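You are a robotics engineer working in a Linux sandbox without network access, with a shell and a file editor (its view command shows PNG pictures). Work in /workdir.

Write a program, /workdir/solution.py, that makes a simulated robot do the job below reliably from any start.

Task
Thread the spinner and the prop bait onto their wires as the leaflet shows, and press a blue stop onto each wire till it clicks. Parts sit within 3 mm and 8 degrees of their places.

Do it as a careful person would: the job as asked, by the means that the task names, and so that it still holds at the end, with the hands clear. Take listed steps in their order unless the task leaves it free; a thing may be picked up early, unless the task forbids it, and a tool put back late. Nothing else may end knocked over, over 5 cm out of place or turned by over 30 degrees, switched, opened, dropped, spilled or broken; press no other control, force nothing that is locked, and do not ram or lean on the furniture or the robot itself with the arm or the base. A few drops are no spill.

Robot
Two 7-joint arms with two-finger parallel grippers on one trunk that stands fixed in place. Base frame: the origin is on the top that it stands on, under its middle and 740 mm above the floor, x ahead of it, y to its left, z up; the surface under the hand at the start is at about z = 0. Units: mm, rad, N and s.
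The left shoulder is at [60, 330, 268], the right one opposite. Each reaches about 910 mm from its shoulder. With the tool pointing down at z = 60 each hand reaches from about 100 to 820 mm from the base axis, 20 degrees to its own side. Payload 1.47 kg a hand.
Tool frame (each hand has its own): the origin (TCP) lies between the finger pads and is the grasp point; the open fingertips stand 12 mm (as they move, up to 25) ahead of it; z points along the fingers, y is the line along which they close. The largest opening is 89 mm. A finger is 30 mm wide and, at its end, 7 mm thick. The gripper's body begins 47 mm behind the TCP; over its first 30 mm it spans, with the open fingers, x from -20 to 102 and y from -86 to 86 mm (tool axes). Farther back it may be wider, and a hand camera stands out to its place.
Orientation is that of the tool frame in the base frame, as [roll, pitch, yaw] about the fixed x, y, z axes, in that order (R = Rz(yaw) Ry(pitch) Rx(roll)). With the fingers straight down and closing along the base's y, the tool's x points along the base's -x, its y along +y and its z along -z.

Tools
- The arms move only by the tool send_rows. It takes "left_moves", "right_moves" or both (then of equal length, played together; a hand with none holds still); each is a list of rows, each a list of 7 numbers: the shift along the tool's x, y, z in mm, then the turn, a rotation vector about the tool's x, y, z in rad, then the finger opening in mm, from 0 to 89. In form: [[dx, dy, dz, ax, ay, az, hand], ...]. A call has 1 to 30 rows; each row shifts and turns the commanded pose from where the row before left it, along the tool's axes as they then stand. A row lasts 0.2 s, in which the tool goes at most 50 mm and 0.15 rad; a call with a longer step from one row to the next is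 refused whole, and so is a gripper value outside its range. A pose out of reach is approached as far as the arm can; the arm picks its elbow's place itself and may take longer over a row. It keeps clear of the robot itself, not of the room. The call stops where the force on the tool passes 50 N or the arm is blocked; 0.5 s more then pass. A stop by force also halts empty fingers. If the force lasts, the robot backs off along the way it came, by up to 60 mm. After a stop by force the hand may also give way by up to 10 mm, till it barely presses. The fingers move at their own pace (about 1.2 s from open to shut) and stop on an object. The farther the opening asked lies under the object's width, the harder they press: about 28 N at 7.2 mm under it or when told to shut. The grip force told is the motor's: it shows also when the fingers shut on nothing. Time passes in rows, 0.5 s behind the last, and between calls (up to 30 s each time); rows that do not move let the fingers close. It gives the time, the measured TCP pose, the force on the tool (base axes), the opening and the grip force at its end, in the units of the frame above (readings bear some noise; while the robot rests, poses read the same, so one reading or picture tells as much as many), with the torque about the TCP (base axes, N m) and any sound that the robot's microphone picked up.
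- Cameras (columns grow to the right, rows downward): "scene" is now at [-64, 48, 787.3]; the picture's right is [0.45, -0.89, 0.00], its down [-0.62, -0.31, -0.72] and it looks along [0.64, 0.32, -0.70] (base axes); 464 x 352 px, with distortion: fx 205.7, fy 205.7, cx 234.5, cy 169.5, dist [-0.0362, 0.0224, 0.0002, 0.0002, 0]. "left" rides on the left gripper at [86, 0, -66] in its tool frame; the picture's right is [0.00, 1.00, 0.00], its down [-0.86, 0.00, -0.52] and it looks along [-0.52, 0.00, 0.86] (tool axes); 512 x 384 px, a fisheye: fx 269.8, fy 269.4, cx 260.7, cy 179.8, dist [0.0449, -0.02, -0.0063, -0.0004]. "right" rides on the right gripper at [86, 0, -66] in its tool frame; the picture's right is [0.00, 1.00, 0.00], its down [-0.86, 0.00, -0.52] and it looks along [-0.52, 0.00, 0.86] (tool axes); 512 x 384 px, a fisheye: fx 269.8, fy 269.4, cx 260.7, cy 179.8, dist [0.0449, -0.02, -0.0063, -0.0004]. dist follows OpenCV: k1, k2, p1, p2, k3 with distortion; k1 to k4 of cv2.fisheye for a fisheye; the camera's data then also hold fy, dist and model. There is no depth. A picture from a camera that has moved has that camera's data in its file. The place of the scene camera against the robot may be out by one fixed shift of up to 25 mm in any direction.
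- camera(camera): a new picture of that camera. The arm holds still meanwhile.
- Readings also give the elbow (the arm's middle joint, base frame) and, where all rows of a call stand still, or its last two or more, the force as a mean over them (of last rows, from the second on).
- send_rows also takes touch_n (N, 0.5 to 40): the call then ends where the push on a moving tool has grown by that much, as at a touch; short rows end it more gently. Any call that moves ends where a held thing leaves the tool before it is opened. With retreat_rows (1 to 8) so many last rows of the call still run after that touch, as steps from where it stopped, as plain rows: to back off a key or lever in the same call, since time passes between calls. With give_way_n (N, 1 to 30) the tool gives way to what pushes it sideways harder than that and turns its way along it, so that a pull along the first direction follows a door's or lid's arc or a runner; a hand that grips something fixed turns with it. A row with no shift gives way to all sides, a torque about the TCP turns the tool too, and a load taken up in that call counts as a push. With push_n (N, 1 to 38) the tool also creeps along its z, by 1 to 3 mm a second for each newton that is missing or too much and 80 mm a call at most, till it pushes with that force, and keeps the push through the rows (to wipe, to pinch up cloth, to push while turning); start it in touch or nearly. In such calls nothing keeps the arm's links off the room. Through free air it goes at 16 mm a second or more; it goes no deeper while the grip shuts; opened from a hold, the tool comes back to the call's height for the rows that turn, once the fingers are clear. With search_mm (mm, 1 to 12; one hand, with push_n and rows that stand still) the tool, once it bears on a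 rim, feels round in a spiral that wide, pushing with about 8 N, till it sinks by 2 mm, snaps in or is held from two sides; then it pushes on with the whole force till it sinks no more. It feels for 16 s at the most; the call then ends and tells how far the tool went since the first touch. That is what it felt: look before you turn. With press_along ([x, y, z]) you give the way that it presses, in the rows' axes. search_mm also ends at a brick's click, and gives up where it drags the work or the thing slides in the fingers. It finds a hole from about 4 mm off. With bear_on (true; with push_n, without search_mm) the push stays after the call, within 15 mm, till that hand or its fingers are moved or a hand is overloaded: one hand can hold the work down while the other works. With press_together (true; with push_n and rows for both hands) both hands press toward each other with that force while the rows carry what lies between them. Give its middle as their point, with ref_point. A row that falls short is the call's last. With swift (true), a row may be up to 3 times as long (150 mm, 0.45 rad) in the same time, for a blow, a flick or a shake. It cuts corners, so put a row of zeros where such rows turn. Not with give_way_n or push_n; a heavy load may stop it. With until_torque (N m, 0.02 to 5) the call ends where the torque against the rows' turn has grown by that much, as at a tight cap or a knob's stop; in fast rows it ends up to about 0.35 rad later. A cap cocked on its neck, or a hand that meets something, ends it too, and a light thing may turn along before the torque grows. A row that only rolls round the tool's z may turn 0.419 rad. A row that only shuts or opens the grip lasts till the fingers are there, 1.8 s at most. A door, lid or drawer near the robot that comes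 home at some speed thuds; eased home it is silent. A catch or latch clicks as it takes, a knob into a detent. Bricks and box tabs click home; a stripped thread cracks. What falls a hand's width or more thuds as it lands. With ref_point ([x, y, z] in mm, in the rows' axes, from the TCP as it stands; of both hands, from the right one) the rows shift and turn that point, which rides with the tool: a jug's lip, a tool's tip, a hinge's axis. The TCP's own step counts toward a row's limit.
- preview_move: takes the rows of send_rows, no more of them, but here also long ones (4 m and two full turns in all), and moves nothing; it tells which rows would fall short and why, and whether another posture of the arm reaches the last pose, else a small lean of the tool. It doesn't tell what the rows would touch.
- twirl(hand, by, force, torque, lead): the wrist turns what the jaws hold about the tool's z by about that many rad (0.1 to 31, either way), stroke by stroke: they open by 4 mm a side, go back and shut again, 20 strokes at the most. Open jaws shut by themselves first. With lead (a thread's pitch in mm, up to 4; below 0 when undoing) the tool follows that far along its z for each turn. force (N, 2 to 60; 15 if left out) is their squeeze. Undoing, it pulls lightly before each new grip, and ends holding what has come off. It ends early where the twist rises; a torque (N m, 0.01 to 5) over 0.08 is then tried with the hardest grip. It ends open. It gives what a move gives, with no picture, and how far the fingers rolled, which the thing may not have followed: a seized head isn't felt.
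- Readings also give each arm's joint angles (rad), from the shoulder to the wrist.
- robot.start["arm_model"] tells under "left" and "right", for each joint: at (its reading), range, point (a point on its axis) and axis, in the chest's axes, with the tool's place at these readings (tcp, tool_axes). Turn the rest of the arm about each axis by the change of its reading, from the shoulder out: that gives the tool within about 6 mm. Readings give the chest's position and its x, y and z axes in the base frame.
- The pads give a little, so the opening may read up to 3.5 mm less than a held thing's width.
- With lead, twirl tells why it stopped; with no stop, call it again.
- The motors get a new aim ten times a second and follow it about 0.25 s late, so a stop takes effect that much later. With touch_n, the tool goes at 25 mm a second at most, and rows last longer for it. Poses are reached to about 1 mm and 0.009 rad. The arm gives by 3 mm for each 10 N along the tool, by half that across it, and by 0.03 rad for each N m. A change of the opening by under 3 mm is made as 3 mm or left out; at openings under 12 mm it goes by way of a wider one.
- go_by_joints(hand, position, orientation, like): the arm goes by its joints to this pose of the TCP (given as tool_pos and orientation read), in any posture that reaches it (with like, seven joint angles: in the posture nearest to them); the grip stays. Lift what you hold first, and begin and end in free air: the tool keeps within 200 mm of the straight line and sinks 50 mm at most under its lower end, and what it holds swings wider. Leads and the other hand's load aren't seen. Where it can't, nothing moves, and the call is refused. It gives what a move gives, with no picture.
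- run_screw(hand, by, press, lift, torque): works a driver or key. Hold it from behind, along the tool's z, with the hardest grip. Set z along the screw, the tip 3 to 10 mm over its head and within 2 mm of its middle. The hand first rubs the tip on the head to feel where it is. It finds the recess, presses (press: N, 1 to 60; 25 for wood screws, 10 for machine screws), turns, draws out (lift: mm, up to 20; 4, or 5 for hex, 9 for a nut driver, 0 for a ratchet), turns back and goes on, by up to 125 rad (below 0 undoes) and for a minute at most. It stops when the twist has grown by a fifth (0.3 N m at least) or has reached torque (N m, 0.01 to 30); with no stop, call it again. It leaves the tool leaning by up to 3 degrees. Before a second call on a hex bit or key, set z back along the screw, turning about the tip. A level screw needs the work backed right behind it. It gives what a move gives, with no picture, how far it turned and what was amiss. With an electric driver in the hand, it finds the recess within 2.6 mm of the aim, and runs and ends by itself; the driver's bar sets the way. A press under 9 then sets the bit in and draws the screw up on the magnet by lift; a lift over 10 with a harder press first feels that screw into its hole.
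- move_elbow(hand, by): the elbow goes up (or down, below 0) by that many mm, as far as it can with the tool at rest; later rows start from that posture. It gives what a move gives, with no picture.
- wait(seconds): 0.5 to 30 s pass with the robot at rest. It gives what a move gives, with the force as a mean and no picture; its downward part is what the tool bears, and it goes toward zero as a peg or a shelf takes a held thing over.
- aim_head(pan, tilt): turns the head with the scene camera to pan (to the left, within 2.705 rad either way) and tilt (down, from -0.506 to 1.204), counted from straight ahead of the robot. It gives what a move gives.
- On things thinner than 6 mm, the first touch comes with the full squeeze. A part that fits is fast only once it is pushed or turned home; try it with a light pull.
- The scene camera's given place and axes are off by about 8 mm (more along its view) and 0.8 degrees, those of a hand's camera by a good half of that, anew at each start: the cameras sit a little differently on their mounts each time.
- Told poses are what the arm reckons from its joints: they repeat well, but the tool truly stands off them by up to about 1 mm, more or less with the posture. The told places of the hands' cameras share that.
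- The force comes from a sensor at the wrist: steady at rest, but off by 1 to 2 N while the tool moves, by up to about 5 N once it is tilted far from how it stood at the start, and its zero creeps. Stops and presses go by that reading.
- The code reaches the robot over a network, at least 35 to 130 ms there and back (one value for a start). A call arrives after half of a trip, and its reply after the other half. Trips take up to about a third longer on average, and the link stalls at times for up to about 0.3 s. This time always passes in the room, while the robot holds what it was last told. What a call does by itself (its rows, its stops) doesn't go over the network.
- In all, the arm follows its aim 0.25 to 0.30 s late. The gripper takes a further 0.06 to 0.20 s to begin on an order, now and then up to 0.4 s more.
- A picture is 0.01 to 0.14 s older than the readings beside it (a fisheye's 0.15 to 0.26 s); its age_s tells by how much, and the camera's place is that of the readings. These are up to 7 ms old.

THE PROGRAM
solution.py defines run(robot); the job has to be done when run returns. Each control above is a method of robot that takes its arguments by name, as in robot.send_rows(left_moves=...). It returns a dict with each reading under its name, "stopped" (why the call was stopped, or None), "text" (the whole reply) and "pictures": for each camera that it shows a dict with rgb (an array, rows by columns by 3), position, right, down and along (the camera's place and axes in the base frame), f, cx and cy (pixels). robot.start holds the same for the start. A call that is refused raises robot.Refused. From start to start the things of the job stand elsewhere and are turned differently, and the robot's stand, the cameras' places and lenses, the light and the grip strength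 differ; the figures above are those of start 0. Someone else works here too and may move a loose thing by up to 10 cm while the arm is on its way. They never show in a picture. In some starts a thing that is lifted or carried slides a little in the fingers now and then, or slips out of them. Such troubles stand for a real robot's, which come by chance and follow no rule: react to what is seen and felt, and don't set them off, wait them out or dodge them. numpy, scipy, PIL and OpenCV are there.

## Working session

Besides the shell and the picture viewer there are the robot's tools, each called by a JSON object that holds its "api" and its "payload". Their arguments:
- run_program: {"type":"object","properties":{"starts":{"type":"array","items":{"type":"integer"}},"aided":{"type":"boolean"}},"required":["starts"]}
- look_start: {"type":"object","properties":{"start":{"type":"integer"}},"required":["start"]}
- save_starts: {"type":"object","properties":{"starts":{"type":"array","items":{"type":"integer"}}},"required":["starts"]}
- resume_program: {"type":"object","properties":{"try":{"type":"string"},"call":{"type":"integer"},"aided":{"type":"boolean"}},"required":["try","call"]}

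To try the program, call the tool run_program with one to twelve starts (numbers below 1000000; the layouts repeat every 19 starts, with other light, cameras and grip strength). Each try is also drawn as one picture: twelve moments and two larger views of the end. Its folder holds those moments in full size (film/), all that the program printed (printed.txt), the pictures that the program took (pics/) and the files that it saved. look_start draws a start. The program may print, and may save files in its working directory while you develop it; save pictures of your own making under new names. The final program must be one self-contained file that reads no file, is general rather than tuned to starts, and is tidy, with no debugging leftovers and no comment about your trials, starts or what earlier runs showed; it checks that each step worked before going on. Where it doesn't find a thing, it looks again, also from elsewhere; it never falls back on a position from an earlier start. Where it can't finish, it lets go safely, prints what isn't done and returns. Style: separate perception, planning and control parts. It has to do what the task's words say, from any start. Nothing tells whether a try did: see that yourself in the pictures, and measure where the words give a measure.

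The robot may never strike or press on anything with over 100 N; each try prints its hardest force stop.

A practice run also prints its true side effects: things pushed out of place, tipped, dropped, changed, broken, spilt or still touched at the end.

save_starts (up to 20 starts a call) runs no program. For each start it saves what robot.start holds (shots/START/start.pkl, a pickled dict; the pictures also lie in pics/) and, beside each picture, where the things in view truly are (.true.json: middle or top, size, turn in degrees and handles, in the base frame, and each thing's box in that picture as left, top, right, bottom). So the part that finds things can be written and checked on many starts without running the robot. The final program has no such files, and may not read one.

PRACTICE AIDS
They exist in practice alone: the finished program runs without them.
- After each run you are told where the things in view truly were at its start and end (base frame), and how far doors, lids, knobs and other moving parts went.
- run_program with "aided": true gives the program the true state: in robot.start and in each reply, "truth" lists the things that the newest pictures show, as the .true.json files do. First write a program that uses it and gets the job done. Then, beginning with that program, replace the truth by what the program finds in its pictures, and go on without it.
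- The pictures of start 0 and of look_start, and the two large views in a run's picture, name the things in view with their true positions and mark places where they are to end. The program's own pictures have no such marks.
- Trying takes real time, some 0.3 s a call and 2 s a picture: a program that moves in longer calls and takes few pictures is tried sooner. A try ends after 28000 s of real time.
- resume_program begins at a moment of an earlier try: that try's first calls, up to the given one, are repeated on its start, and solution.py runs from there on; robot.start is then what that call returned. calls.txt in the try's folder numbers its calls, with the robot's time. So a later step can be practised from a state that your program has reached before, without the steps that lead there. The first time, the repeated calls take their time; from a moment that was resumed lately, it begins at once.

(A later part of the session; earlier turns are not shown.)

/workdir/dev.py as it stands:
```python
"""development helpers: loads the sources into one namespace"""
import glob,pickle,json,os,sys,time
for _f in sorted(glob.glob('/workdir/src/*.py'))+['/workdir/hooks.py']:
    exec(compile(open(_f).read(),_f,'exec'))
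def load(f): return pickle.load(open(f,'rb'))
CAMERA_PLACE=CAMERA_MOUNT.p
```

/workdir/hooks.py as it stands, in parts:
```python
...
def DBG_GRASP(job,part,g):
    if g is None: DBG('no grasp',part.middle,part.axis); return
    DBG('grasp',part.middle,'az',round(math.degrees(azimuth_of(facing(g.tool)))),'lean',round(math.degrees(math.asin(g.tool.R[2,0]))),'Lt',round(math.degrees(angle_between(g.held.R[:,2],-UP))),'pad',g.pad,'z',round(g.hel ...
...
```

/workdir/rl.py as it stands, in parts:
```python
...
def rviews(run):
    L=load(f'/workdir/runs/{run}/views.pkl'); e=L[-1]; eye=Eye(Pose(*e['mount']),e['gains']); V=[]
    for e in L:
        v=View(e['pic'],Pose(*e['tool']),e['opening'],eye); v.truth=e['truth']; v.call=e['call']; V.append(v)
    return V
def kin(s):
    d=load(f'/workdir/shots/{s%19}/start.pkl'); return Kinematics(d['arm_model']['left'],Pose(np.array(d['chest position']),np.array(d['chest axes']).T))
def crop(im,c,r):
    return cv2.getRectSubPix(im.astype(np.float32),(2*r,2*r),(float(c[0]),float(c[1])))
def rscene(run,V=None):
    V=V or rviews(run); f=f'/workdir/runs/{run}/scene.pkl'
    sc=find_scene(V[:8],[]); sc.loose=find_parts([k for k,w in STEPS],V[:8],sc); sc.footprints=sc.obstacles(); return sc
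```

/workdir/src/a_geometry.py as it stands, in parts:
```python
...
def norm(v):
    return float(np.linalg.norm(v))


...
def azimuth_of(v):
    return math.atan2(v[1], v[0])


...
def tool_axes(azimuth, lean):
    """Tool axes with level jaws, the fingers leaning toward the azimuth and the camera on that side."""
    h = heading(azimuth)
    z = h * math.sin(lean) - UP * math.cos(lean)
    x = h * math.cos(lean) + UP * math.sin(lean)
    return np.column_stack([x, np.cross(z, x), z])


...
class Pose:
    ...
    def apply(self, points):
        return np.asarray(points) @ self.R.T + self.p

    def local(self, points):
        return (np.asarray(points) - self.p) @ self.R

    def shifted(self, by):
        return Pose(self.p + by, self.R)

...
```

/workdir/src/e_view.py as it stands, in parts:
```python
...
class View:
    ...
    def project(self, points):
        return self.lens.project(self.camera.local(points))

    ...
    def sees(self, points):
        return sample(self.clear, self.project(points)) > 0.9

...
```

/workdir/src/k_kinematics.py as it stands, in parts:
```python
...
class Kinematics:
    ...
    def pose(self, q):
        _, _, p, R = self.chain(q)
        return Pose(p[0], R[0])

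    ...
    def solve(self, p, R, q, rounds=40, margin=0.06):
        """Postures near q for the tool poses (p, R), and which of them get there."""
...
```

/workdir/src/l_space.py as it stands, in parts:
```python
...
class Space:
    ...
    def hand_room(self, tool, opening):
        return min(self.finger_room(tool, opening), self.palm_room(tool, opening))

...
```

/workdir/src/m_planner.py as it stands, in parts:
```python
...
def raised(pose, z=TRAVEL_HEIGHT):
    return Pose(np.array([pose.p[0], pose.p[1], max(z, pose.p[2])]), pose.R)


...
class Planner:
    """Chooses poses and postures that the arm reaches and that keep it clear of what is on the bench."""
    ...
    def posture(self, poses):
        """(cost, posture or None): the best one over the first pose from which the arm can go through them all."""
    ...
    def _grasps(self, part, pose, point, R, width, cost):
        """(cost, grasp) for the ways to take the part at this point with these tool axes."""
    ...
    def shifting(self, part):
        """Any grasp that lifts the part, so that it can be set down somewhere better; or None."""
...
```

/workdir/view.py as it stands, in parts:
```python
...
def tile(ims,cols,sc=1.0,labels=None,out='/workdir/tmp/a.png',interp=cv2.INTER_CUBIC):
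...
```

```bash
cd /workdir; cat src/h_find.py; cat rl.py view.py tmp/pl1.py
```

```text
LEAST_BELIEF = 0.68


def trace(image, view, points, directions, reach, ridge=False):
    """Looks across lines for a rising edge, or for a thin line. Gives the pixels found, the normals, the contrast."""
    pixels = view.project(points)
    tangents = unit(view.project(points + 0.1 * directions) - pixels)
    normals = np.stack([-tangents[:, 1], tangents[:, 0]], 1)
    across = np.arange(-reach - 3.5, reach + 3.6, 0.25)
    lines = pixels[:, None] + across[:, None] * normals[:, None]
    profiles = np.mean([sample(image, lines + along * tangents[:, None]) for along in (-1, 0, 1)], 0)
    if ridge:
        left, middle, right = profiles[:, :-24], profiles[:, 12:-12], profiles[:, 24:]
        response = np.linalg.norm(middle - (left + right) / 2, axis=-1) - 0.5 * np.linalg.norm(left - right, axis=-1)
    else:
        response = 4 * ndimage.gaussian_filter1d(profiles, 2, axis=1, order=1)[:, 12:-12]
    rows, peak = np.arange(len(points)), response.argmax(1)
    inner = np.clip(peak, 1, response.shape[1] - 2)
    a, b, c = (response[rows, inner + k] for k in (-1, 0, 1))
    offset = across[12:-12][inner] + 0.25 * np.clip((a - c) / (2 * (a - 2 * b + c) - 1e-9), -1, 1)
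    return pixels + normals * offset[:, None], normals, np.where(peak == inner, b, 0)


@dataclass
class Trace:
    """Model points, in the holder's frame or the tool's, with where one view shows their lines to be."""
    view: View
    points: np.ndarray
    pixels: np.ndarray
    normals: np.ndarray
    doubt: float
    on_hand: bool = False

    def misfit(self, holder_pose, mount):
        seat = mount.inverse() if self.on_hand else (self.view.tool @ mount).inverse() @ holder_pose
        return ((self.view.lens.project(seat.apply(self.points)) - self.pixels) * self.normals).sum(1) / self.doubt


def trace_fingers(view, reach):
    points, directions = finger_outline(view.opening)
    pixels, normals, contrast = trace(view.grey, view, view.tool.apply(points), directions @ view.tool.R.T, reach)
    good = contrast > 6
    return Trace(view, points[good], pixels[good], normals[good], 0.35, on_hand=True)


def trace_plate(view, holder, reach):
    """The edges of the plate's top, where its grey gives way to the wood that its sides mirror."""
    points, directions = [], []
    for axis, side in itertools.product((0, 1), (1, -1)):
        out = np.eye(3)[axis] * side
        along = np.cross(UP, out)
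        spread = np.arange(6 - holder.HALF[1 - axis], holder.HALF[1 - axis] - 5, 6.0)
        points.append(out * holder.HALF[axis] + holder.TOP * UP + np.outer(spread, along))
        directions.append(np.tile(along, (len(spread), 1)))
    points, directions = np.vstack(points), np.vstack(directions)
    world = holder.pose.apply(points)
    pixels, normals, contrast = trace(view.warmth, view, world, directions @ holder.pose.R.T, reach)
    good = (contrast > 3) & (sample(view.clear, pixels + 4 * normals) * sample(view.clear, pixels - 4 * normals) > 0.9)
    good &= sample(view.member("plain"), pixels - 3 * normals) > 0.6
    return Trace(view, points[good], pixels[good], normals[good], 0.9)


def trace_wire(view, holder, wire, bare_from, reach):
    world = holder.on_wire(wire, np.arange(wire.tip - 2, bare_from + 6, -3.0))
    if len(world):
        steps = np.linalg.norm(view.project(world + UP) - view.project(world), axis=1)
        world = world[view.sees(world) & (steps > 0.22)]
    if not len(world):
        return Trace(view, np.zeros((0, 3)), np.zeros((0, 2)), np.zeros((0, 2)), 1.0)
    pixels, normals, contrast = trace(view.rgb, view, world, np.tile(UP, (len(world), 1)), reach, ridge=True)
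    good = (contrast > 9) & (sample(view.clear, pixels + 4 * normals) * sample(view.clear, pixels - 4 * normals) > 0.9)
    return Trace(view, holder.pose.local(world[good]), pixels[good], normals[good], 0.45)


def adjust(traces, holder, mount, mount_doubt):
    """Fits the holder's place, and the camera's seat within its doubt, to the traces."""
    def poses(x):
        return (holder.pose @ flat_pose(x[:2], x[2] / 100), mount @ Pose(x[3:6], turn(x[6:] / 1000)))

    def residuals(x):
        return np.concatenate([line.misfit(*poses(x)) for line in traces] + [x / np.append([9, 9, 9], mount_doubt)])

    fit = least_squares(residuals, np.zeros(9), loss="cauchy", f_scale=1.5, max_nfev=25)
    holder_pose, mount = poses(fit.x)
    return Holder(holder_pose), mount, int((np.abs(fit.fun[:-9]) < 1.5).sum())


def seat_camera(eye, finger_views):
    """Finds where the camera sits from the fingers that it sees."""
    nowhere = Holder(flat_pose((0, 0), 0))
    start = eye.mount

    def edginess(shift):
        eye.mount = start @ Pose(np.array(shift, float), np.eye(3))
        return sum(np.minimum(trace(view.grey, view, view.tool.apply(finger_outline(view.opening)[0]),
                                    finger_outline(view.opening)[1] @ view.tool.R.T, 2.5)[2], 15).sum()
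                   for view in finger_views)

    shift = max(itertools.product(range(-10, 11, 2), range(-10, 11, 2), range(-18, 19, 6)), key=edginess)
    eye.mount = start @ Pose(np.array(shift, float), np.eye(3))
    for reach in (5, 3, 2):
        _, eye.mount, _ = adjust([trace_fingers(view, reach) for view in finger_views], nowhere, eye.mount,
                                 [8, 8, 12, 9, 9, 9])


def measure_holder(scene, views, finger_views=()):
    """Fits the holder to its edges and wires, and with views of the fingers the camera's seat as well.

    Gives the holder and the number of points that bear it out."""
    holder, eye, support = scene.holder, views[0].eye, 0
    for reach in (6, 3, 2):
        traces = [trace_plate(view, holder, reach) for view in views]
        if reach < 6:
            traces += [trace_wire(view, holder, wire, scene.stack_top(wire), reach + 0.5)
                       for view in views for wire in WIRES]
        traces += [trace_fingers(view, 2) for view in finger_views]
        holder, mount, support = adjust(traces, holder, eye.mount, [6, 6, 6, 12, 12, 12] if finger_views else [1e-3] * 6)
        if finger_views:
            eye.mount = mount
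    return holder, support


def find_holder(plan, yaws):
    """The plate is a grey oblong in the wood, with two dark clamps. Which end is which is left open."""
    plain = plan.layer(lambda view: view.member("plain"), Holder.TOP)
    x, y = Holder.HALF
    terms = [(1.0, rim_boxes(x - 8, y - 8, 0, 8)), (0.5, [(-x, x, -y, y)]), (-1.0, rim_boxes(x, y, 2, 10))]
    score, pose = plan.placements([(plain, terms)], yaws)[0]
    return Holder(pose) if score > 0.95 else None


def orient_holder(holder, views):
    """Turns the holder so that the labels lie toward its -y, and the wire that stands higher toward its x."""
    def evidence(pose):
        labels = pose.apply(np.vstack([grid_points(np.arange(x - 20, x + 20), np.arange(-32, -25), [Holder.TOP])
                                       for x in (-50, 50)]))
        stub = Holder(pose).on_wire(PROP_BAIT, np.arange(SPINNER.tip + 3, PROP_BAIT.tip - 1, 2.0))
        ink = [sample(view.ink, view.project(labels)).mean() for view in views if view.sees(labels).mean() > 0.9]
        line = [np.minimum(trace(view.rgb, view, stub, np.tile(UP, (len(stub), 1)), 1.5, True)[2], 20).mean()
                for view in views if view.sees(stub).all()]
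        return np.median(ink or [0]) / 0.3, np.median(line or [0]) / 40

    turned = holder.pose @ flat_pose((0, 0), math.pi)
    return Holder(max((holder.pose, turned), key=lambda pose: sum(evidence(pose))))


def find_boards(plan):
    """Boards are lighter than the bench and cast a shadow on it. Gives the job's own, and another job's."""
    def relief(view):
        fine = np.clip(view.light - cv2.GaussianBlur(view.light, (0, 0), 6), -0.08, 0.08)
        return fine * (1 - cv2.dilate(view.member("plain"), disc(5)))

    def oblongs(half, count):
        terms = [(sign / 2, rim_boxes(*half, *band)[pair]) for sign, band in ((1, (-6, 0)), (-1, (0, 6)))
                 for pair in (slice(0, 2), slice(2, 4))]
        found = plan.placements([(layer, terms)], np.arange(0, math.pi, 0.025), count, (230, 115))
        return [pose for score, pose in found if score > 0.05]

    layer, boards = plan.layer(relief, Board.TOP), []
    for pose in oblongs(Board.HALF, 2):
        choices = [Board(pose @ flat_pose((0, 0), yaw), pins) for yaw in (0, math.pi) for pins in Board.PATTERNS]
        boards.append(max(choices, key=lambda board: pin_evidence(board, plan.views)))
        layer[boards[-1].covers(np.dstack([plan.places, layer]), 10)] = 0
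    return boards, next((OtherBoard(pose) for pose in oblongs(OtherBoard.HALF, 1)), None)


def pin_evidence(board, views):
    total = 0.0
    for place in board.pin_places(Board.TOP + 4):
        dots = [sample(cv2.dilate(view.ink, disc(7)), view.project(place)) for view in views if view.sees(place)]
        total += min(0.3, np.median(dots or [0.1])) - 0.1
    return total


def find_leaflet(plan):
    """The leaflet's front edge parts the wood from paper with print on it."""
    plain = plan.layer(lambda view: view.member("plain"), 0)
    wood = plan.layer(lambda view: ramp(np.linalg.norm(view.chroma - WOOD_CHROMA, axis=2), 0.07, 0.04), 0)
    ink = plan.layer(lambda view: view.ink * view.member("plain"), 0)
    w = Leaflet.HALF_WIDTH
    pattern = [(plain, [(1.0, [(-w, w, 0, 12)])]),
               (wood, [(1.0, [(-w, w, -12, 0)]), (0.3, [(-w - 20, -w, 0, 10), (w, w + 20, 0, 10)])]),
               (np.minimum(cv2.blur(ink, (15, 15)), 0.05), [(12.0, [(-w, w, 30, 110)])])]
    score, pose = plan.placements(pattern, np.arange(0, 2 * math.pi, 0.03))[0]
    return Leaflet(pose) if score > 2.15 else None


def find_cloth(plan):
    """Points over any broad heap of blue cloth."""
    heap = cv2.morphologyEx((plan.layer(lambda view: view.member("blue"), 40) > 0.35).astype(np.uint8),
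                            cv2.MORPH_OPEN, disc(40 / plan.cell))
    places = plan.places[::2, ::2][heap[::2, ::2] > 0]
    return np.vstack([np.column_stack([places, np.full(len(places), z)]) for z in (45, 90)])


def find_scene(views, finger_views):
    """All but the parts; None if the holder is not in the views. Also refines the camera's seat."""
    centre = np.mean([view.camera.p for view in views], 0) + [40, 0, 0]
    fine, coarse = Plan(views, centre, 440, 2.0), Plan(views, centre, 440, 3.0)
    holder = find_holder(fine, np.arange(0, math.pi, 0.04))
    if holder is None:
        return None
    scene = Scene(holder, [], None, find_leaflet(coarse), find_cloth(coarse))
    scene.holder = orient_holder(measure_holder(scene, views)[0], views)
    scene.holder = measure_holder(scene, views, finger_views)[0]
    scene.boards, scene.other_board = find_boards(fine)
    return scene


def find_holder_again(scene, views):
    """The holder where it was or, if it has been moved, near by; None if the views do not show it."""
    if not views:
        return None
    holder, support = measure_holder(scene, views)
    DBG('support', support)
    if support < 45:
        found = find_holder(Plan(views, scene.holder.pose.p, 220, 2.0), scene.holder.yaw + np.arange(-1.5, 1.5, 0.04))
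        if found:
            holder, support = measure_holder(replace(scene, holder=found), views)
    return holder if support >= 45 else None


def hidden_for(kind, view, scene):
    """Where a view shows threaded parts, or cannot tell this kind of part from what lies behind it."""
    mask = cv2.dilate(view.outline_mask([part.pose.apply(part.kind.outline) for part in scene.threaded()]), disc(5))
    if kind.colour == "plain":
        mask = np.maximum(mask, view.shadow(scene.holder.faces + (scene.leaflet.faces if scene.leaflet else [])))
    return mask


def spots_of(kind, views, scene):
    """Places where several views agree on a blob of the part's colour and size."""
    maps = [cv2.GaussianBlur(view.member(kind.colour), (0, 0), 1.5) for view in views]
    section = ConvexHull(kind.skin[:, :2]).volume
    spots = []
    for view in views:
        mask = view.member(kind.colour) * view.clear * (1 - hidden_for(kind, view, scene))
        if scene.leaflet:
            mask *= 1 - view.shadow(scene.leaflet.faces)
        mask = cv2.morphologyEx((mask > 0.5).astype(np.uint8), cv2.MORPH_OPEN, disc(3))
        _, _, stats, centres = cv2.connectedComponentsWithStats(cv2.morphologyEx(mask, cv2.MORPH_CLOSE, disc(3)))
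        for area, pixel in zip(stats[1:, cv2.CC_STAT_AREA], centres[1:]):
            foot = view.on_level(pixel, 0)
            heights = np.arange(3, 48, 2.0)
            places = np.array([view.on_level(pixel, z) for z in heights])
            size = area / view.scale(foot) ** 2
            if not 0.2 * section < size < 5 * section or unit(view.camera.p - foot)[2] < 0.5:
                continue
            seen = np.array([other.sees(places) for other in views])
            shares = np.array([sample(share, other.project(places)) for other, share in zip(views, maps)])
            support = (shares * seen).sum(0) / (seen.sum(0) + 0.3)
            best = np.argmax(support - 0.002 * np.abs(heights - scene.ground(foot) - kind.colour_centre[2]))
            if support[best] > 0.3:
                spots.append((support[best] * min(3, seen[:, best].sum()), places[best]))
    kept = []
    for _, place in sorted(spots, key=lambda spot: -spot[0]):
        foreign = scene.other_board is not None and scene.other_board.covers(place)
        if not foreign and all(norm((place - other)[:2]) > 0.5 * kind.radius + 6 for other in kept):
            kept.append(place)
    return kept


def patches_of(kind, views, middle, scene, most=4):
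    """Patches from the views that show this place best."""
    ring = middle + kind.radius * 0.7 * np.array([heading(a) for a in np.arange(0, 6, 0.8)] + [UP * 0])
    shown = [(view.sees(ring).mean(), view) for view in views]
    shown = sorted((pair for pair in shown if pair[0] > 0.5), key=lambda pair: -pair[0] * pair[1].scale(middle))
    patches = [Patch(view, kind, middle, hidden_for(kind, view, scene)) for _, view in shown[:most]]
    return [patch for patch in patches if len(patch.pixels) > 20]


def belief(part, scene):
    """How well a fit bears out that this is the part, and that it rests on the bench or on what the job uses."""
    above = np.percentile(part.skin[:, 2] - scene.ground(part.skin), 1)
    leeway = 12.0 if part.kind is PROPELLER else 4.0
    return float(part.match / part.kind.usual_match - 0.04 * max(0.0, above - leeway, -above - 8))


def find_parts(kinds, views, scene, known=()):
    """The likeliest parts of these kinds, as many of each as it is listed, apart from those already known."""
    def taken(place, parts):
        return any(cKDTree(part.skin).query(place)[0] < 5 or norm(part.middle - place) < 11 for part in parts)

    fits = []
    for kind in dict.fromkeys(kinds):
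        for place in spots_of(kind, views, scene):
            patches = [] if taken(place, known) else patches_of(kind, views, place, scene)
            if patches:
                fits.append(fit_resting(kind, patches, place, rounds=3))
    wanted, parts = list(kinds), []
    for fit in sorted(fits, key=lambda fit: -belief(fit, scene)):
        if fit.kind in wanted and belief(fit, scene) > LEAST_BELIEF and not taken(fit.middle, parts + list(known)):
            wanted.remove(fit.kind)
            parts.append(settled(fit, scene))
    return parts


def settled(part, scene):
    """A part that stands nearly straight is set straight, and one that is nearly on a top is set on it."""
    R, sign = part.pose.R, np.sign(part.axis[2])
    if not part.kind.rest_tilt and angle_between(part.axis, sign * UP) < (0.14 if part.kind.winged else 0.09):
        R = turn_onto(part.axis, sign * UP) @ R
    part = replace(part, pose=Pose(part.middle - R @ part.kind.middle, R))
    above = part.skin[:, 2].min() - scene.ground(part.middle)
    seats = [boss for board in scene.boards for boss in board.bosses_under(part.middle)]
    if not seats or part.kind is not PROPELLER:
        seats.append(0.0)
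    above -= min(seats, key=lambda seat: abs(above - seat))
    DBG('settled', part.kind.name, 'above', round(float(above), 1))
    return replace(part, pose=part.pose.shifted(-above * UP)) if -7 < above < (6.5 if part.kind is SKIRT else 4.5) else part


def find_again(part, views, scene):
    """The part from close by, if the newest view still shows it where it was."""
    centre = part.pose.apply(part.kind.colour_centre)
    places = [place for place in spots_of(part.kind, views, scene) if norm((place - centre)[:2]) < 9]
    for place in places + [centre]:
        patches = patches_of(part.kind, views, place, scene, most=len(views))
        if patches:
            fit = fit_resting(part.kind, patches, place)
            newest = [patch.agreement(fit.pose) for patch in patches if patch.view is views[-1]]
            DBG('again', fit.kind.name, fit.middle, fit.axis, round(belief(fit, scene), 2), [round(float(b / e), 2) for b, e in newest], len(patches))
            if belief(fit, scene) > LEAST_BELIEF and all(both > 0.6 * fit.kind.usual_match * either for both, either in newest):
                return settled(fit, scene)
    return None


def contours_of(kind, pose, view):
    """Pixels along a part's outlines and round the end that faces the camera, and the normals there."""
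    end = 1 if pose.R[:, 2] @ (view.camera.p - pose.apply(kind.middle)) > 0 else -1
    z = kind.height * (end + 1) / 2
    rim = kind.outline[np.abs(kind.outline[:, 2] - z) < 1e-6]
    shapes = list(kind.pieces) + [mark for mark in kind.marks if kind is SKIRT] + [rim]
    if end in kind.mouths or kind is SKIRT:
        shapes += [lathe((z, MOUTH_RADIUS))] * 2
    pixels, normals = [], []
    for shape in shapes:
        hull = cv2.convexHull(view.project(pose.apply(shape)).astype(np.float32))[:, 0]
        for a, b in zip(hull, np.roll(hull, -1, 0)):
            count = max(1, round(norm(b - a)))
            pixels.append(a + np.outer(np.arange(count) + 0.5, b - a) / count)
            normals.append(np.tile(unit(b - a)[::-1] * [1, -1], (count, 1)))
    return np.vstack(pixels), np.vstack(normals)


def edge_strength(view, pixels, normals):
    """How sharply the picture changes across these pixels; zero where the hand hides them."""
    inner, outer = pixels - 1.2 * normals, pixels + 1.2 * normals
    step = np.linalg.norm(sample(view.root_rgb, outer) - sample(view.root_rgb, inner), axis=-1)
    return (np.sqrt(np.minimum(step, 5.0)) - 0.55) * (sample(view.clear, inner) * sample(view.clear, outer) > 0.8)


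def find_slide(kind, held, pad, views):
    """How far a held part has slid across the line of sight, in the tool frame."""
    across = frame_along(pad - views[0].eye.mount.p)[:, 0]
    slides = np.arange(-11, 11.1, 0.2)
    score = -0.15 * np.abs(slides) * len(views)
    for view in views:
        pixels, normals = contours_of(kind, view.tool @ held, view)
        shifts = view.project(view.tool.apply(pad + np.outer(slides, across))) - view.project(view.tool.apply(pad))
        score += (edge_strength(view, pixels + shifts[:, None], normals) * np.abs(normals[:, 1])).sum(1)
    score = ndimage.gaussian_filter1d(score, 2.5)
    DBG_SLIDE(kind, slides, score)
    return across * slides[score.argmax()]


def find_yaw(part, views):
    """The turn of a threaded part about its wire, from the edges along its wings or round its eyes."""
    kind = part.kind
    rims = [wing[:24] for wing in kind.pieces[1:]] + [eye[10:] for eye in kind.marks]

    def edginess(yaw):
        pose, total = Pose(part.pose.p, turn(UP * yaw)), 0.0
        for view, rim in itertools.product(views, rims):
            points = pose.apply(rim)
            along = unit(view.project(np.roll(points, -1, 0)) - view.project(np.roll(points, 1, 0)))
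            strength = edge_strength(view, view.project(points), along[:, ::-1] * [1, -1])
            total += strength[np.hypot(rim[:, 0], rim[:, 1]) > 10].sum()
        return total

    if kind.winged:
        return max(np.arange(0, kind.yaw_period, 0.02), key=edginess)
    patches = [Patch(view, kind, part.middle) for view in views]
    return min(np.arange(0, kind.yaw_period, 0.04), key=lambda yaw: sum(
        np.square(patch.misfit(Pose(part.pose.p, turn(UP * yaw)))).sum() for patch in patches))


def find_on_wire(kind, wire, scene, views):
    """The wire's next part, if the views show it on its seat."""
    if not views:
        return None
    part = Part(kind, Pose(scene.holder.on_wire(wire, scene.seat(kind, wire)), scene.holder.pose.R))
    if kind.yaw_period:
        part = Part(kind, Pose(part.pose.p, turn(UP * find_yaw(part, views))))
    DBG('on wire', kind.name, round(math.degrees(part.yaw)))
    return part
"""replays: views of a run"""
exec(open('/workdir/view.py').read())
np.set_printoptions(precision=2,suppress=True,linewidth=200)
def rviews(run):
    L=load(f'/workdir/runs/{run}/views.pkl'); e=L[-1]; eye=Eye(Pose(*e['mount']),e['gains']); V=[]
    for e in L:
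        v=View(e['pic'],Pose(*e['tool']),e['opening'],eye); v.truth=e['truth']; v.call=e['call']; V.append(v)
    return V
def kin(s):
    d=load(f'/workdir/shots/{s%19}/start.pkl'); return Kinematics(d['arm_model']['left'],Pose(np.array(d['chest position']),np.array(d['chest axes']).T))
def crop(im,c,r):
    return cv2.getRectSubPix(im.astype(np.float32),(2*r,2*r),(float(c[0]),float(c[1])))
def rscene(run,V=None):
    V=V or rviews(run); f=f'/workdir/runs/{run}/scene.pkl'
    sc=find_scene(V[:8],[]); sc.loose=find_parts([k for k,w in STEPS],V[:8],sc); sc.footprints=sc.obstacles(); return sc
exec(open('/workdir/dev.py').read())
def tile(ims,cols,sc=1.0,labels=None,out='/workdir/tmp/a.png',interp=cv2.INTER_CUBIC):
    ims=[np.dstack([i]*3) if i.ndim==2 else i for i in ims]
    ims=[cv2.resize(np.ascontiguousarray(np.clip(i,0,255).astype(np.uint8)),None,fx=sc,fy=sc,interpolation=interp) if sc!=1 else np.clip(i,0,255).astype(np.uint8) for i in ims]
    h=max(i.shape[0] for i in ims);w=max(i.shape[1] for i in ims); rows=(len(ims)+cols-1)//cols
    M=np.zeros((rows*h,cols*w,3),np.uint8)
    for k,i in enumerate(ims):
        M[k//cols*h:k//cols*h+i.shape[0],k%cols*w:k%cols*w+i.shape[1]]=i
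        if labels: cv2.putText(M,str(labels[k]),(k%cols*w+3,k//cols*h+13),0,0.42,(255,255,0),1)
    cv2.imwrite(out,M[...,::-1])
exec(open('/workdir/rl.py').read()); np.set_printoptions(precision=1)
for run in sys.argv[1:]:
    s=int(run.split('start')[1]); sc=rscene(run); K=kin(s); q=np.array(load(f'shots/{s%19}/start.pkl')['left_joint angles']); STATE['echo']=1
    q=K.solve(raised(K.pose(q)).p,K.pose(q).R,q)[0][0]
    print('start',s,round(math.degrees(sc.holder.yaw)))
    for kind,wire in STEPS:
        p=[p for p in sc.loose if p.kind is kind][0]; t0=time.time(); P=Planner(K,sc,q,p); g=P.grasp(p,wire); print('%14s'%kind.name,end=' '); DBG_GRASP(None,p,g); sc.loose.remove(p); yaw=0
        if g:
            r=P.route(g.posture); t1=time.time(); q=g.posture; P=Planner(K,sc,q); th,c=P.threading(g,wire); r2=P.route(th.posture); yaw=th.yaw-sc.holder.yaw; print('        az',round(math.degrees(azimuth_of(facing(th.lookouts[0])))),'yaw',round(math.degrees(wrap(yaw))),'above seat',round(th.lowest-sc.seat(kind,wire)),round(c,1),th.posture,round(t1-t0,1),round(time.time()-t1,1),'hops',r is not None and len(r),r2 is not None and len(r2)); q=th.posture
        sc.stacks[wire].append(Part(kind,Pose(np.array([wire.offset,0,sc.seat(kind,wire)]),turn(UP*yaw))))
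        if kind.yaw_period:
            a=wrap(yaw,kind.yaw_period); a=a if abs(a)>0.1 else 0.2; t0=time.time(); st=Planner(K,sc,q,sc.stacks[wire][-1]).turning(sc.threaded([wire])[-1],-a)
            print('        turn',round(math.degrees(-a)),st and (round(math.degrees(azimuth_of(facing(st.poses[0])))),round(math.degrees(azimuth_of(facing(st.poses[-1])))),round(math.degrees(math.asin(st.poses[0].R[2,0])))),round(time.time()-t0,1))
    STATE['echo']=0
```

```bash
cd /workdir; cat > tmp/pl2.py <<'EOF'
exec(open('/workdir/rl.py').read()); np.set_printoptions(precision=1)
run=sys.argv[1]
s=int(run.split('start')[1]); V=rviews(run); sc=rscene(run,V); K=kin(s); q=np.array(load(f'shots/{s%19}/start.pkl')['left_joint angles']); STATE['echo']=1
q=K.solve(raised(K.pose(q)).p,K.pose(q).R,q)[0][0]
p=[p for p in sc.loose if p.kind is HEAD][0]
print(p.middle,p.axis,math.degrees(p.yaw),K.shoulder)
for b in sc.boards: print(b.pose.p,math.degrees(azimuth_of(b.pose.R[:,0])),b.pose.local(p.middle))
for o in sc.loose: print(o.kind.name,o.middle,round(norm((o.middle-p.middle)[:2])))
sc.loose=[o for o in sc.loose if o.kind in (HEAD,WHITE_BEAD,STOP,PROPELLER)]
P=Planner(K,sc,q,p)
t=time.time(); g=P.shifting(p); print(time.time()-t); DBG_GRASP(None,p,g)
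ims=[]
for v in V[:8]:
    if v.sees(p.middle): ims.append(crop(v.raw,v.project(p.middle),80))
tile(ims,3,3)
EOF
python tmp/pl2.py 018_start4
```

```text
[901.7 505.6  12.5] [-0. -0.  1.] 87.44021272360945 [ 60.1 329.8 268.1]
[769.  549.4   0. ] -26.733789802504784 [138.3  20.5  12.5]
[465.  233.4   0. ] 134.64508185574346 [-113.3 -502.    12.5]
skirt [772.4 363.4  21. ] 192
striped body [638.2 219.1  24. ] 389
spinner blade [577.4 519.4   5.6] 325
white bead [732.6 325.5   7. ] 247
head [901.7 505.6  12.5] 0
red bead [495.1 374.8   7. ] 427
bullet weight [525.4 465.9  13.5] 378
red bead [333.3 295.8   7. ] 606
propeller [441.1 255.7  26. ] 524
stop [436.5 180.1  19. ] 568
white bead [296.6 276.8   7. ] 647
propeller [484.3 209.8  26. ] 512
stop [569.  619.1   7. ] 352
0.415910005569458
no grasp [901.7 505.6  12.5] [-0. -0.  1.]
```

View /workdir/tmp/a.png

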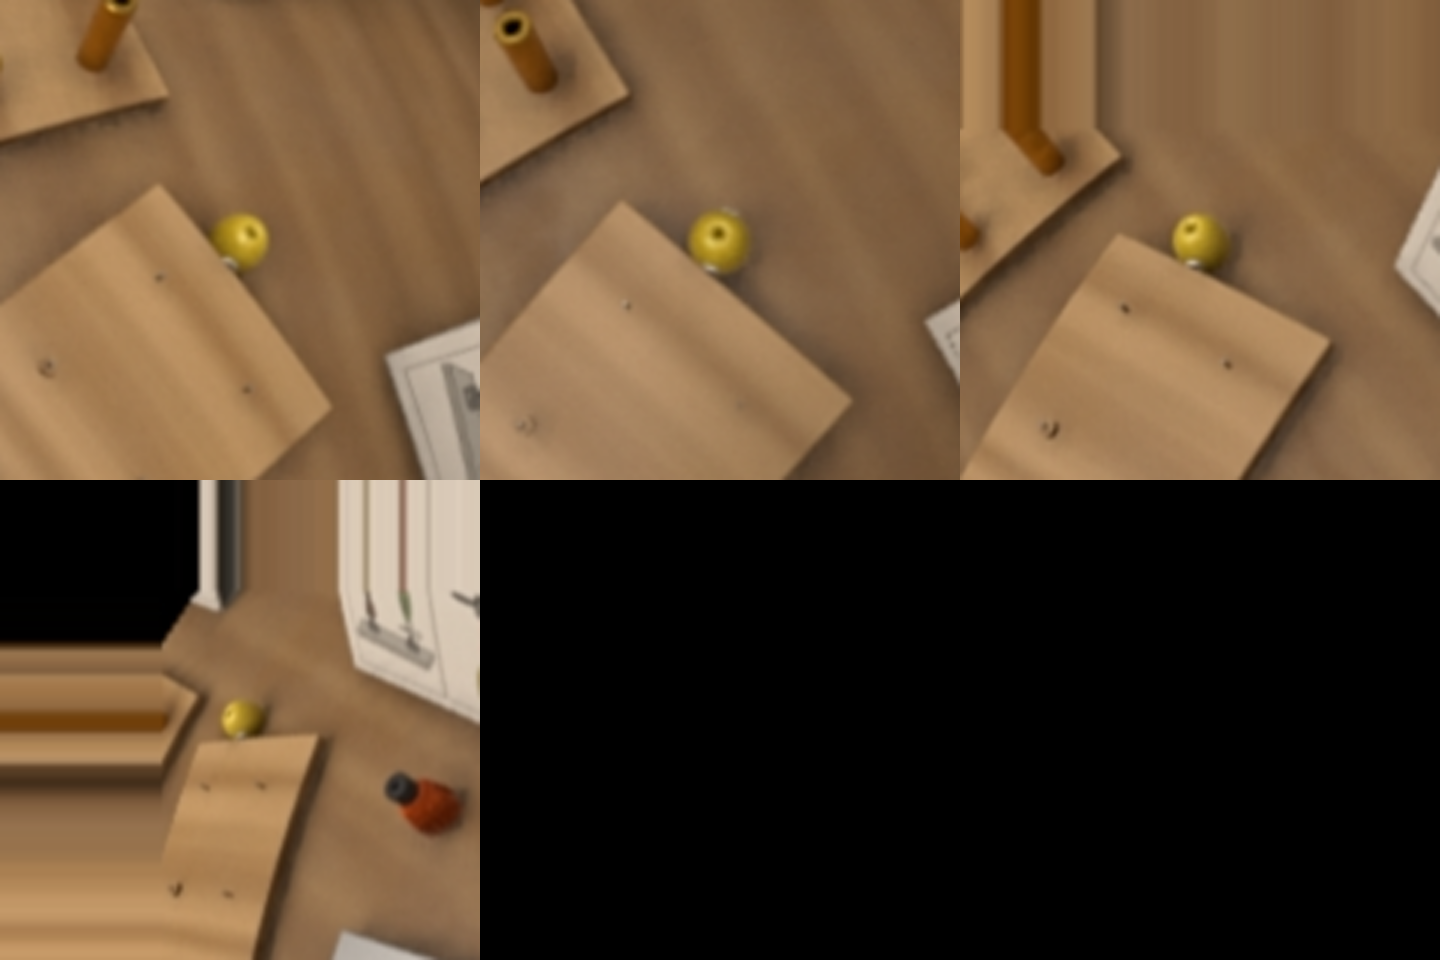

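```bash
cd /workdir; cat >> tmp/pl2.py <<'EOF'
for az in range(-40,31,5):
  for lean in (34,46,58,70):
    R=tool_axes(math.radians(az),math.radians(lean)); out=[]
    for h in (10,13,15.5,18):
      for c,g in P._grasps(p,p.pose,p.pose.apply(h*UP),R,25.2,0):
        room=P.space.hand_room(g.tool,g.opening)
        if room>0.5: out.append((round(room,1),h,g.opening,tuple(g.pad.round(1)[[0,2]].tolist()),g))
    if out:
      out.sort(key=lambda o:-o[0]); g=out[0][-1]
      c,qq=P.posture((g.tool.shifted(40*UP),g.tool))
      print(az,lean,qq is not None,round(c,1),[o[:4] for o in out if o[0]>0.9][-2:],out[0][:4])
EOF
python tmp/pl2.py 018_start4 | tail -n +19
```

```text
-35 58 False 0.0 [(2.8, 18, 39.2, (-11.9, 21.8)), (2.8, 18, 32.2, (-11.9, 21.8))] (2.8, 18, 39.2, (-11.9, 21.8))
-30 46 False 0.0 [(1.4, 13, 39.2, (-7.5, 17.4)), (1.1, 10, 32.2, (-9.1, 19.0))] (9.5, 18, 32.2, (-11.9, 21.8))
-30 58 False 0.0 [(2.8, 18, 39.2, (-11.9, 21.8)), (2.8, 18, 32.2, (-11.9, 21.8))] (2.8, 18, 39.2, (-11.9, 21.8))
-25 46 False 0.0 [(1.4, 10, 39.2, (-9.1, 19.0)), (1.4, 10, 32.2, (-9.1, 19.0))] (10.0, 18, 32.2, (-11.9, 21.8))
-25 58 True 6.8 [(2.9, 18, 39.2, (-11.9, 21.8)), (2.9, 18, 32.2, (-11.9, 21.8))] (2.9, 18, 39.2, (-11.9, 21.8))
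-20 46 False 0.0 [(2.2, 15.5, 39.2, (-7.5, 17.4)), (1.0, 10, 32.2, (-10.0, 19.9))] (8.6, 18, 32.2, (-11.9, 21.8))
-20 58 True 4.8 [(1.1, 15.5, 39.2, (-11.9, 21.8)), (1.1, 15.5, 32.2, (-11.9, 21.8))] (3.3, 18, 39.2, (-11.9, 21.8))
-15 34 False 0.0 [(1.4, 10, 32.2, (-10.0, 19.9)), (1.1, 15.5, 39.2, (-7.5, 17.4))] (7.4, 18, 32.2, (-11.9, 21.8))
-15 46 False 0.0 [(1.3, 15.5, 32.2, (-7.5, 17.4)), (1.0, 10, 39.2, (-11.9, 21.8))] (7.2, 18, 32.2, (-11.9, 21.8))
-15 58 True 4.1 [(2.0, 13, 39.2, (-11.9, 21.8)), (1.8, 18, 39.2, (-7.5, 17.4))] (6.0, 18, 39.2, (-11.9, 21.8))
-10 34 False 0.0 [(1.7, 18, 32.2, (-7.5, 17.4)), (1.4, 13, 32.2, (-10.0, 19.9))] (5.8, 18, 32.2, (-11.9, 21.8))
-10 46 True 6.4 [(1.6, 15.5, 39.2, (-10.0, 19.9)), (1.0, 18, 39.2, (-7.5, 17.4))] (5.9, 18, 32.2, (-11.9, 21.8))
-10 58 True 4.7 [(1.2, 15.5, 39.2, (-10.0, 19.9)), (1.0, 13, 39.2, (-11.9, 21.8))] (5.6, 18, 32.2, (-11.9, 21.8))
-5 34 False 0.0 [(1.5, 18, 39.2, (-10.0, 19.9)), (1.2, 15.5, 32.2, (-10.0, 19.9))] (4.4, 18, 32.2, (-11.9, 21.8))
-5 46 True 5.7 [(1.2, 13, 32.2, (-11.9, 21.8)), (1.1, 15.5, 32.2, (-10.0, 19.9))] (4.7, 18, 32.2, (-11.9, 21.8))
-5 58 True 4.6 [(2.1, 18, 39.2, (-10.0, 19.9)), (1.9, 15.5, 39.2, (-11.9, 21.8))] (4.7, 18, 32.2, (-11.9, 21.8))
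0 34 False 0.0 [(1.4, 15.5, 32.2, (-11.9, 21.8)), (1.0, 18, 32.2, (-10.0, 19.9))] (3.1, 18, 32.2, (-11.9, 21.8))
0 46 True 5.4 [(1.6, 15.5, 32.2, (-11.9, 21.8)), (1.5, 18, 32.2, (-10.0, 19.9))] (3.4, 18, 32.2, (-11.9, 21.8))
0 58 True 4.4 [(1.5, 15.5, 32.2, (-11.9, 21.8)), (1.1, 18, 39.2, (-10.0, 19.9))] (3.6, 18, 32.2, (-11.9, 21.8))
5 34 False 0.0 [(3.0, 18, 39.2, (-11.9, 21.8)), (2.6, 18, 32.2, (-11.9, 21.8))] (3.0, 18, 39.2, (-11.9, 21.8))
5 46 True 5.4 [(2.7, 18, 39.2, (-11.9, 21.8)), (2.4, 18, 32.2, (-11.9, 21.8))] (2.7, 18, 39.2, (-11.9, 21.8))
5 58 True 4.8 [(2.6, 18, 39.2, (-11.9, 21.8)), (2.6, 18, 32.2, (-11.9, 21.8))] (2.6, 18, 39.2, (-11.9, 21.8))
10 34 False 0.0 [(3.0, 18, 39.2, (-11.9, 21.8)), (2.6, 18, 32.2, (-11.9, 21.8))] (3.0, 18, 39.2, (-11.9, 21.8))
10 46 True 5.5 [(2.7, 18, 39.2, (-11.9, 21.8)), (2.3, 18, 32.2, (-11.9, 21.8))] (2.7, 18, 39.2, (-11.9, 21.8))
10 58 False 0.0 [(2.5, 18, 39.2, (-11.9, 21.8)), (2.3, 18, 32.2, (-11.9, 21.8))] (2.5, 18, 39.2, (-11.9, 21.8))
15 34 False 0.0 [(3.0, 18, 39.2, (-11.9, 21.8)), (2.6, 18, 32.2, (-11.9, 21.8))] (3.0, 18, 39.2, (-11.9, 21.8))
15 46 True 6.0 [(2.7, 18, 39.2, (-11.9, 21.8)), (2.3, 18, 32.2, (-11.9, 21.8))] (2.7, 18, 39.2, (-11.9, 21.8))
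15 58 False 0.0 [(2.5, 18, 39.2, (-11.9, 21.8)), (2.3, 18, 32.2, (-11.9, 21.8))] (2.5, 18, 39.2, (-11.9, 21.8))
20 34 False 0.0 [(3.0, 18, 39.2, (-11.9, 21.8)), (2.6, 18, 32.2, (-11.9, 21.8))] (3.0, 18, 39.2, (-11.9, 21.8))
20 46 True 7.0 [(2.8, 18, 39.2, (-11.9, 21.8)), (2.3, 18, 32.2, (-11.9, 21.8))] (2.8, 18, 39.2, (-11.9, 21.8))
20 58 False 0.0 [(2.5, 18, 39.2, (-11.9, 21.8)), (2.3, 18, 32.2, (-11.9, 21.8))] (2.5, 18, 39.2, (-11.9, 21.8))
25 34 False 0.0 [(3.0, 18, 39.2, (-11.9, 21.8)), (2.6, 18, 32.2, (-11.9, 21.8))] (3.0, 18, 39.2, (-11.9, 21.8))
25 46 False 0.0 [(2.7, 18, 39.2, (-11.9, 21.8)), (2.3, 18, 32.2, (-11.9, 21.8))] (2.7, 18, 39.2, (-11.9, 21.8))
25 58 False 0.0 [(2.5, 18, 39.2, (-11.9, 21.8)), (2.3, 18, 32.2, (-11.9, 21.8))] (2.5, 18, 39.2, (-11.9, 21.8))
30 34 False 0.0 [(3.0, 18, 39.2, (-11.9, 21.8)), (2.6, 18, 32.2, (-11.9, 21.8))] (3.0, 18, 39.2, (-11.9, 21.8))
30 46 False 0.0 [(2.7, 18, 39.2, (-11.9, 21.8)), (2.3, 18, 32.2, (-11.9, 21.8))] (2.7, 18, 39.2, (-11.9, 21.8))
30 58 False 0.0 [(2.6, 18, 39.2, (-11.9, 21.8)), (2.3, 18, 32.2, (-11.9, 21.8))] (2.6, 18, 39.2, (-11.9, 21.8))
```

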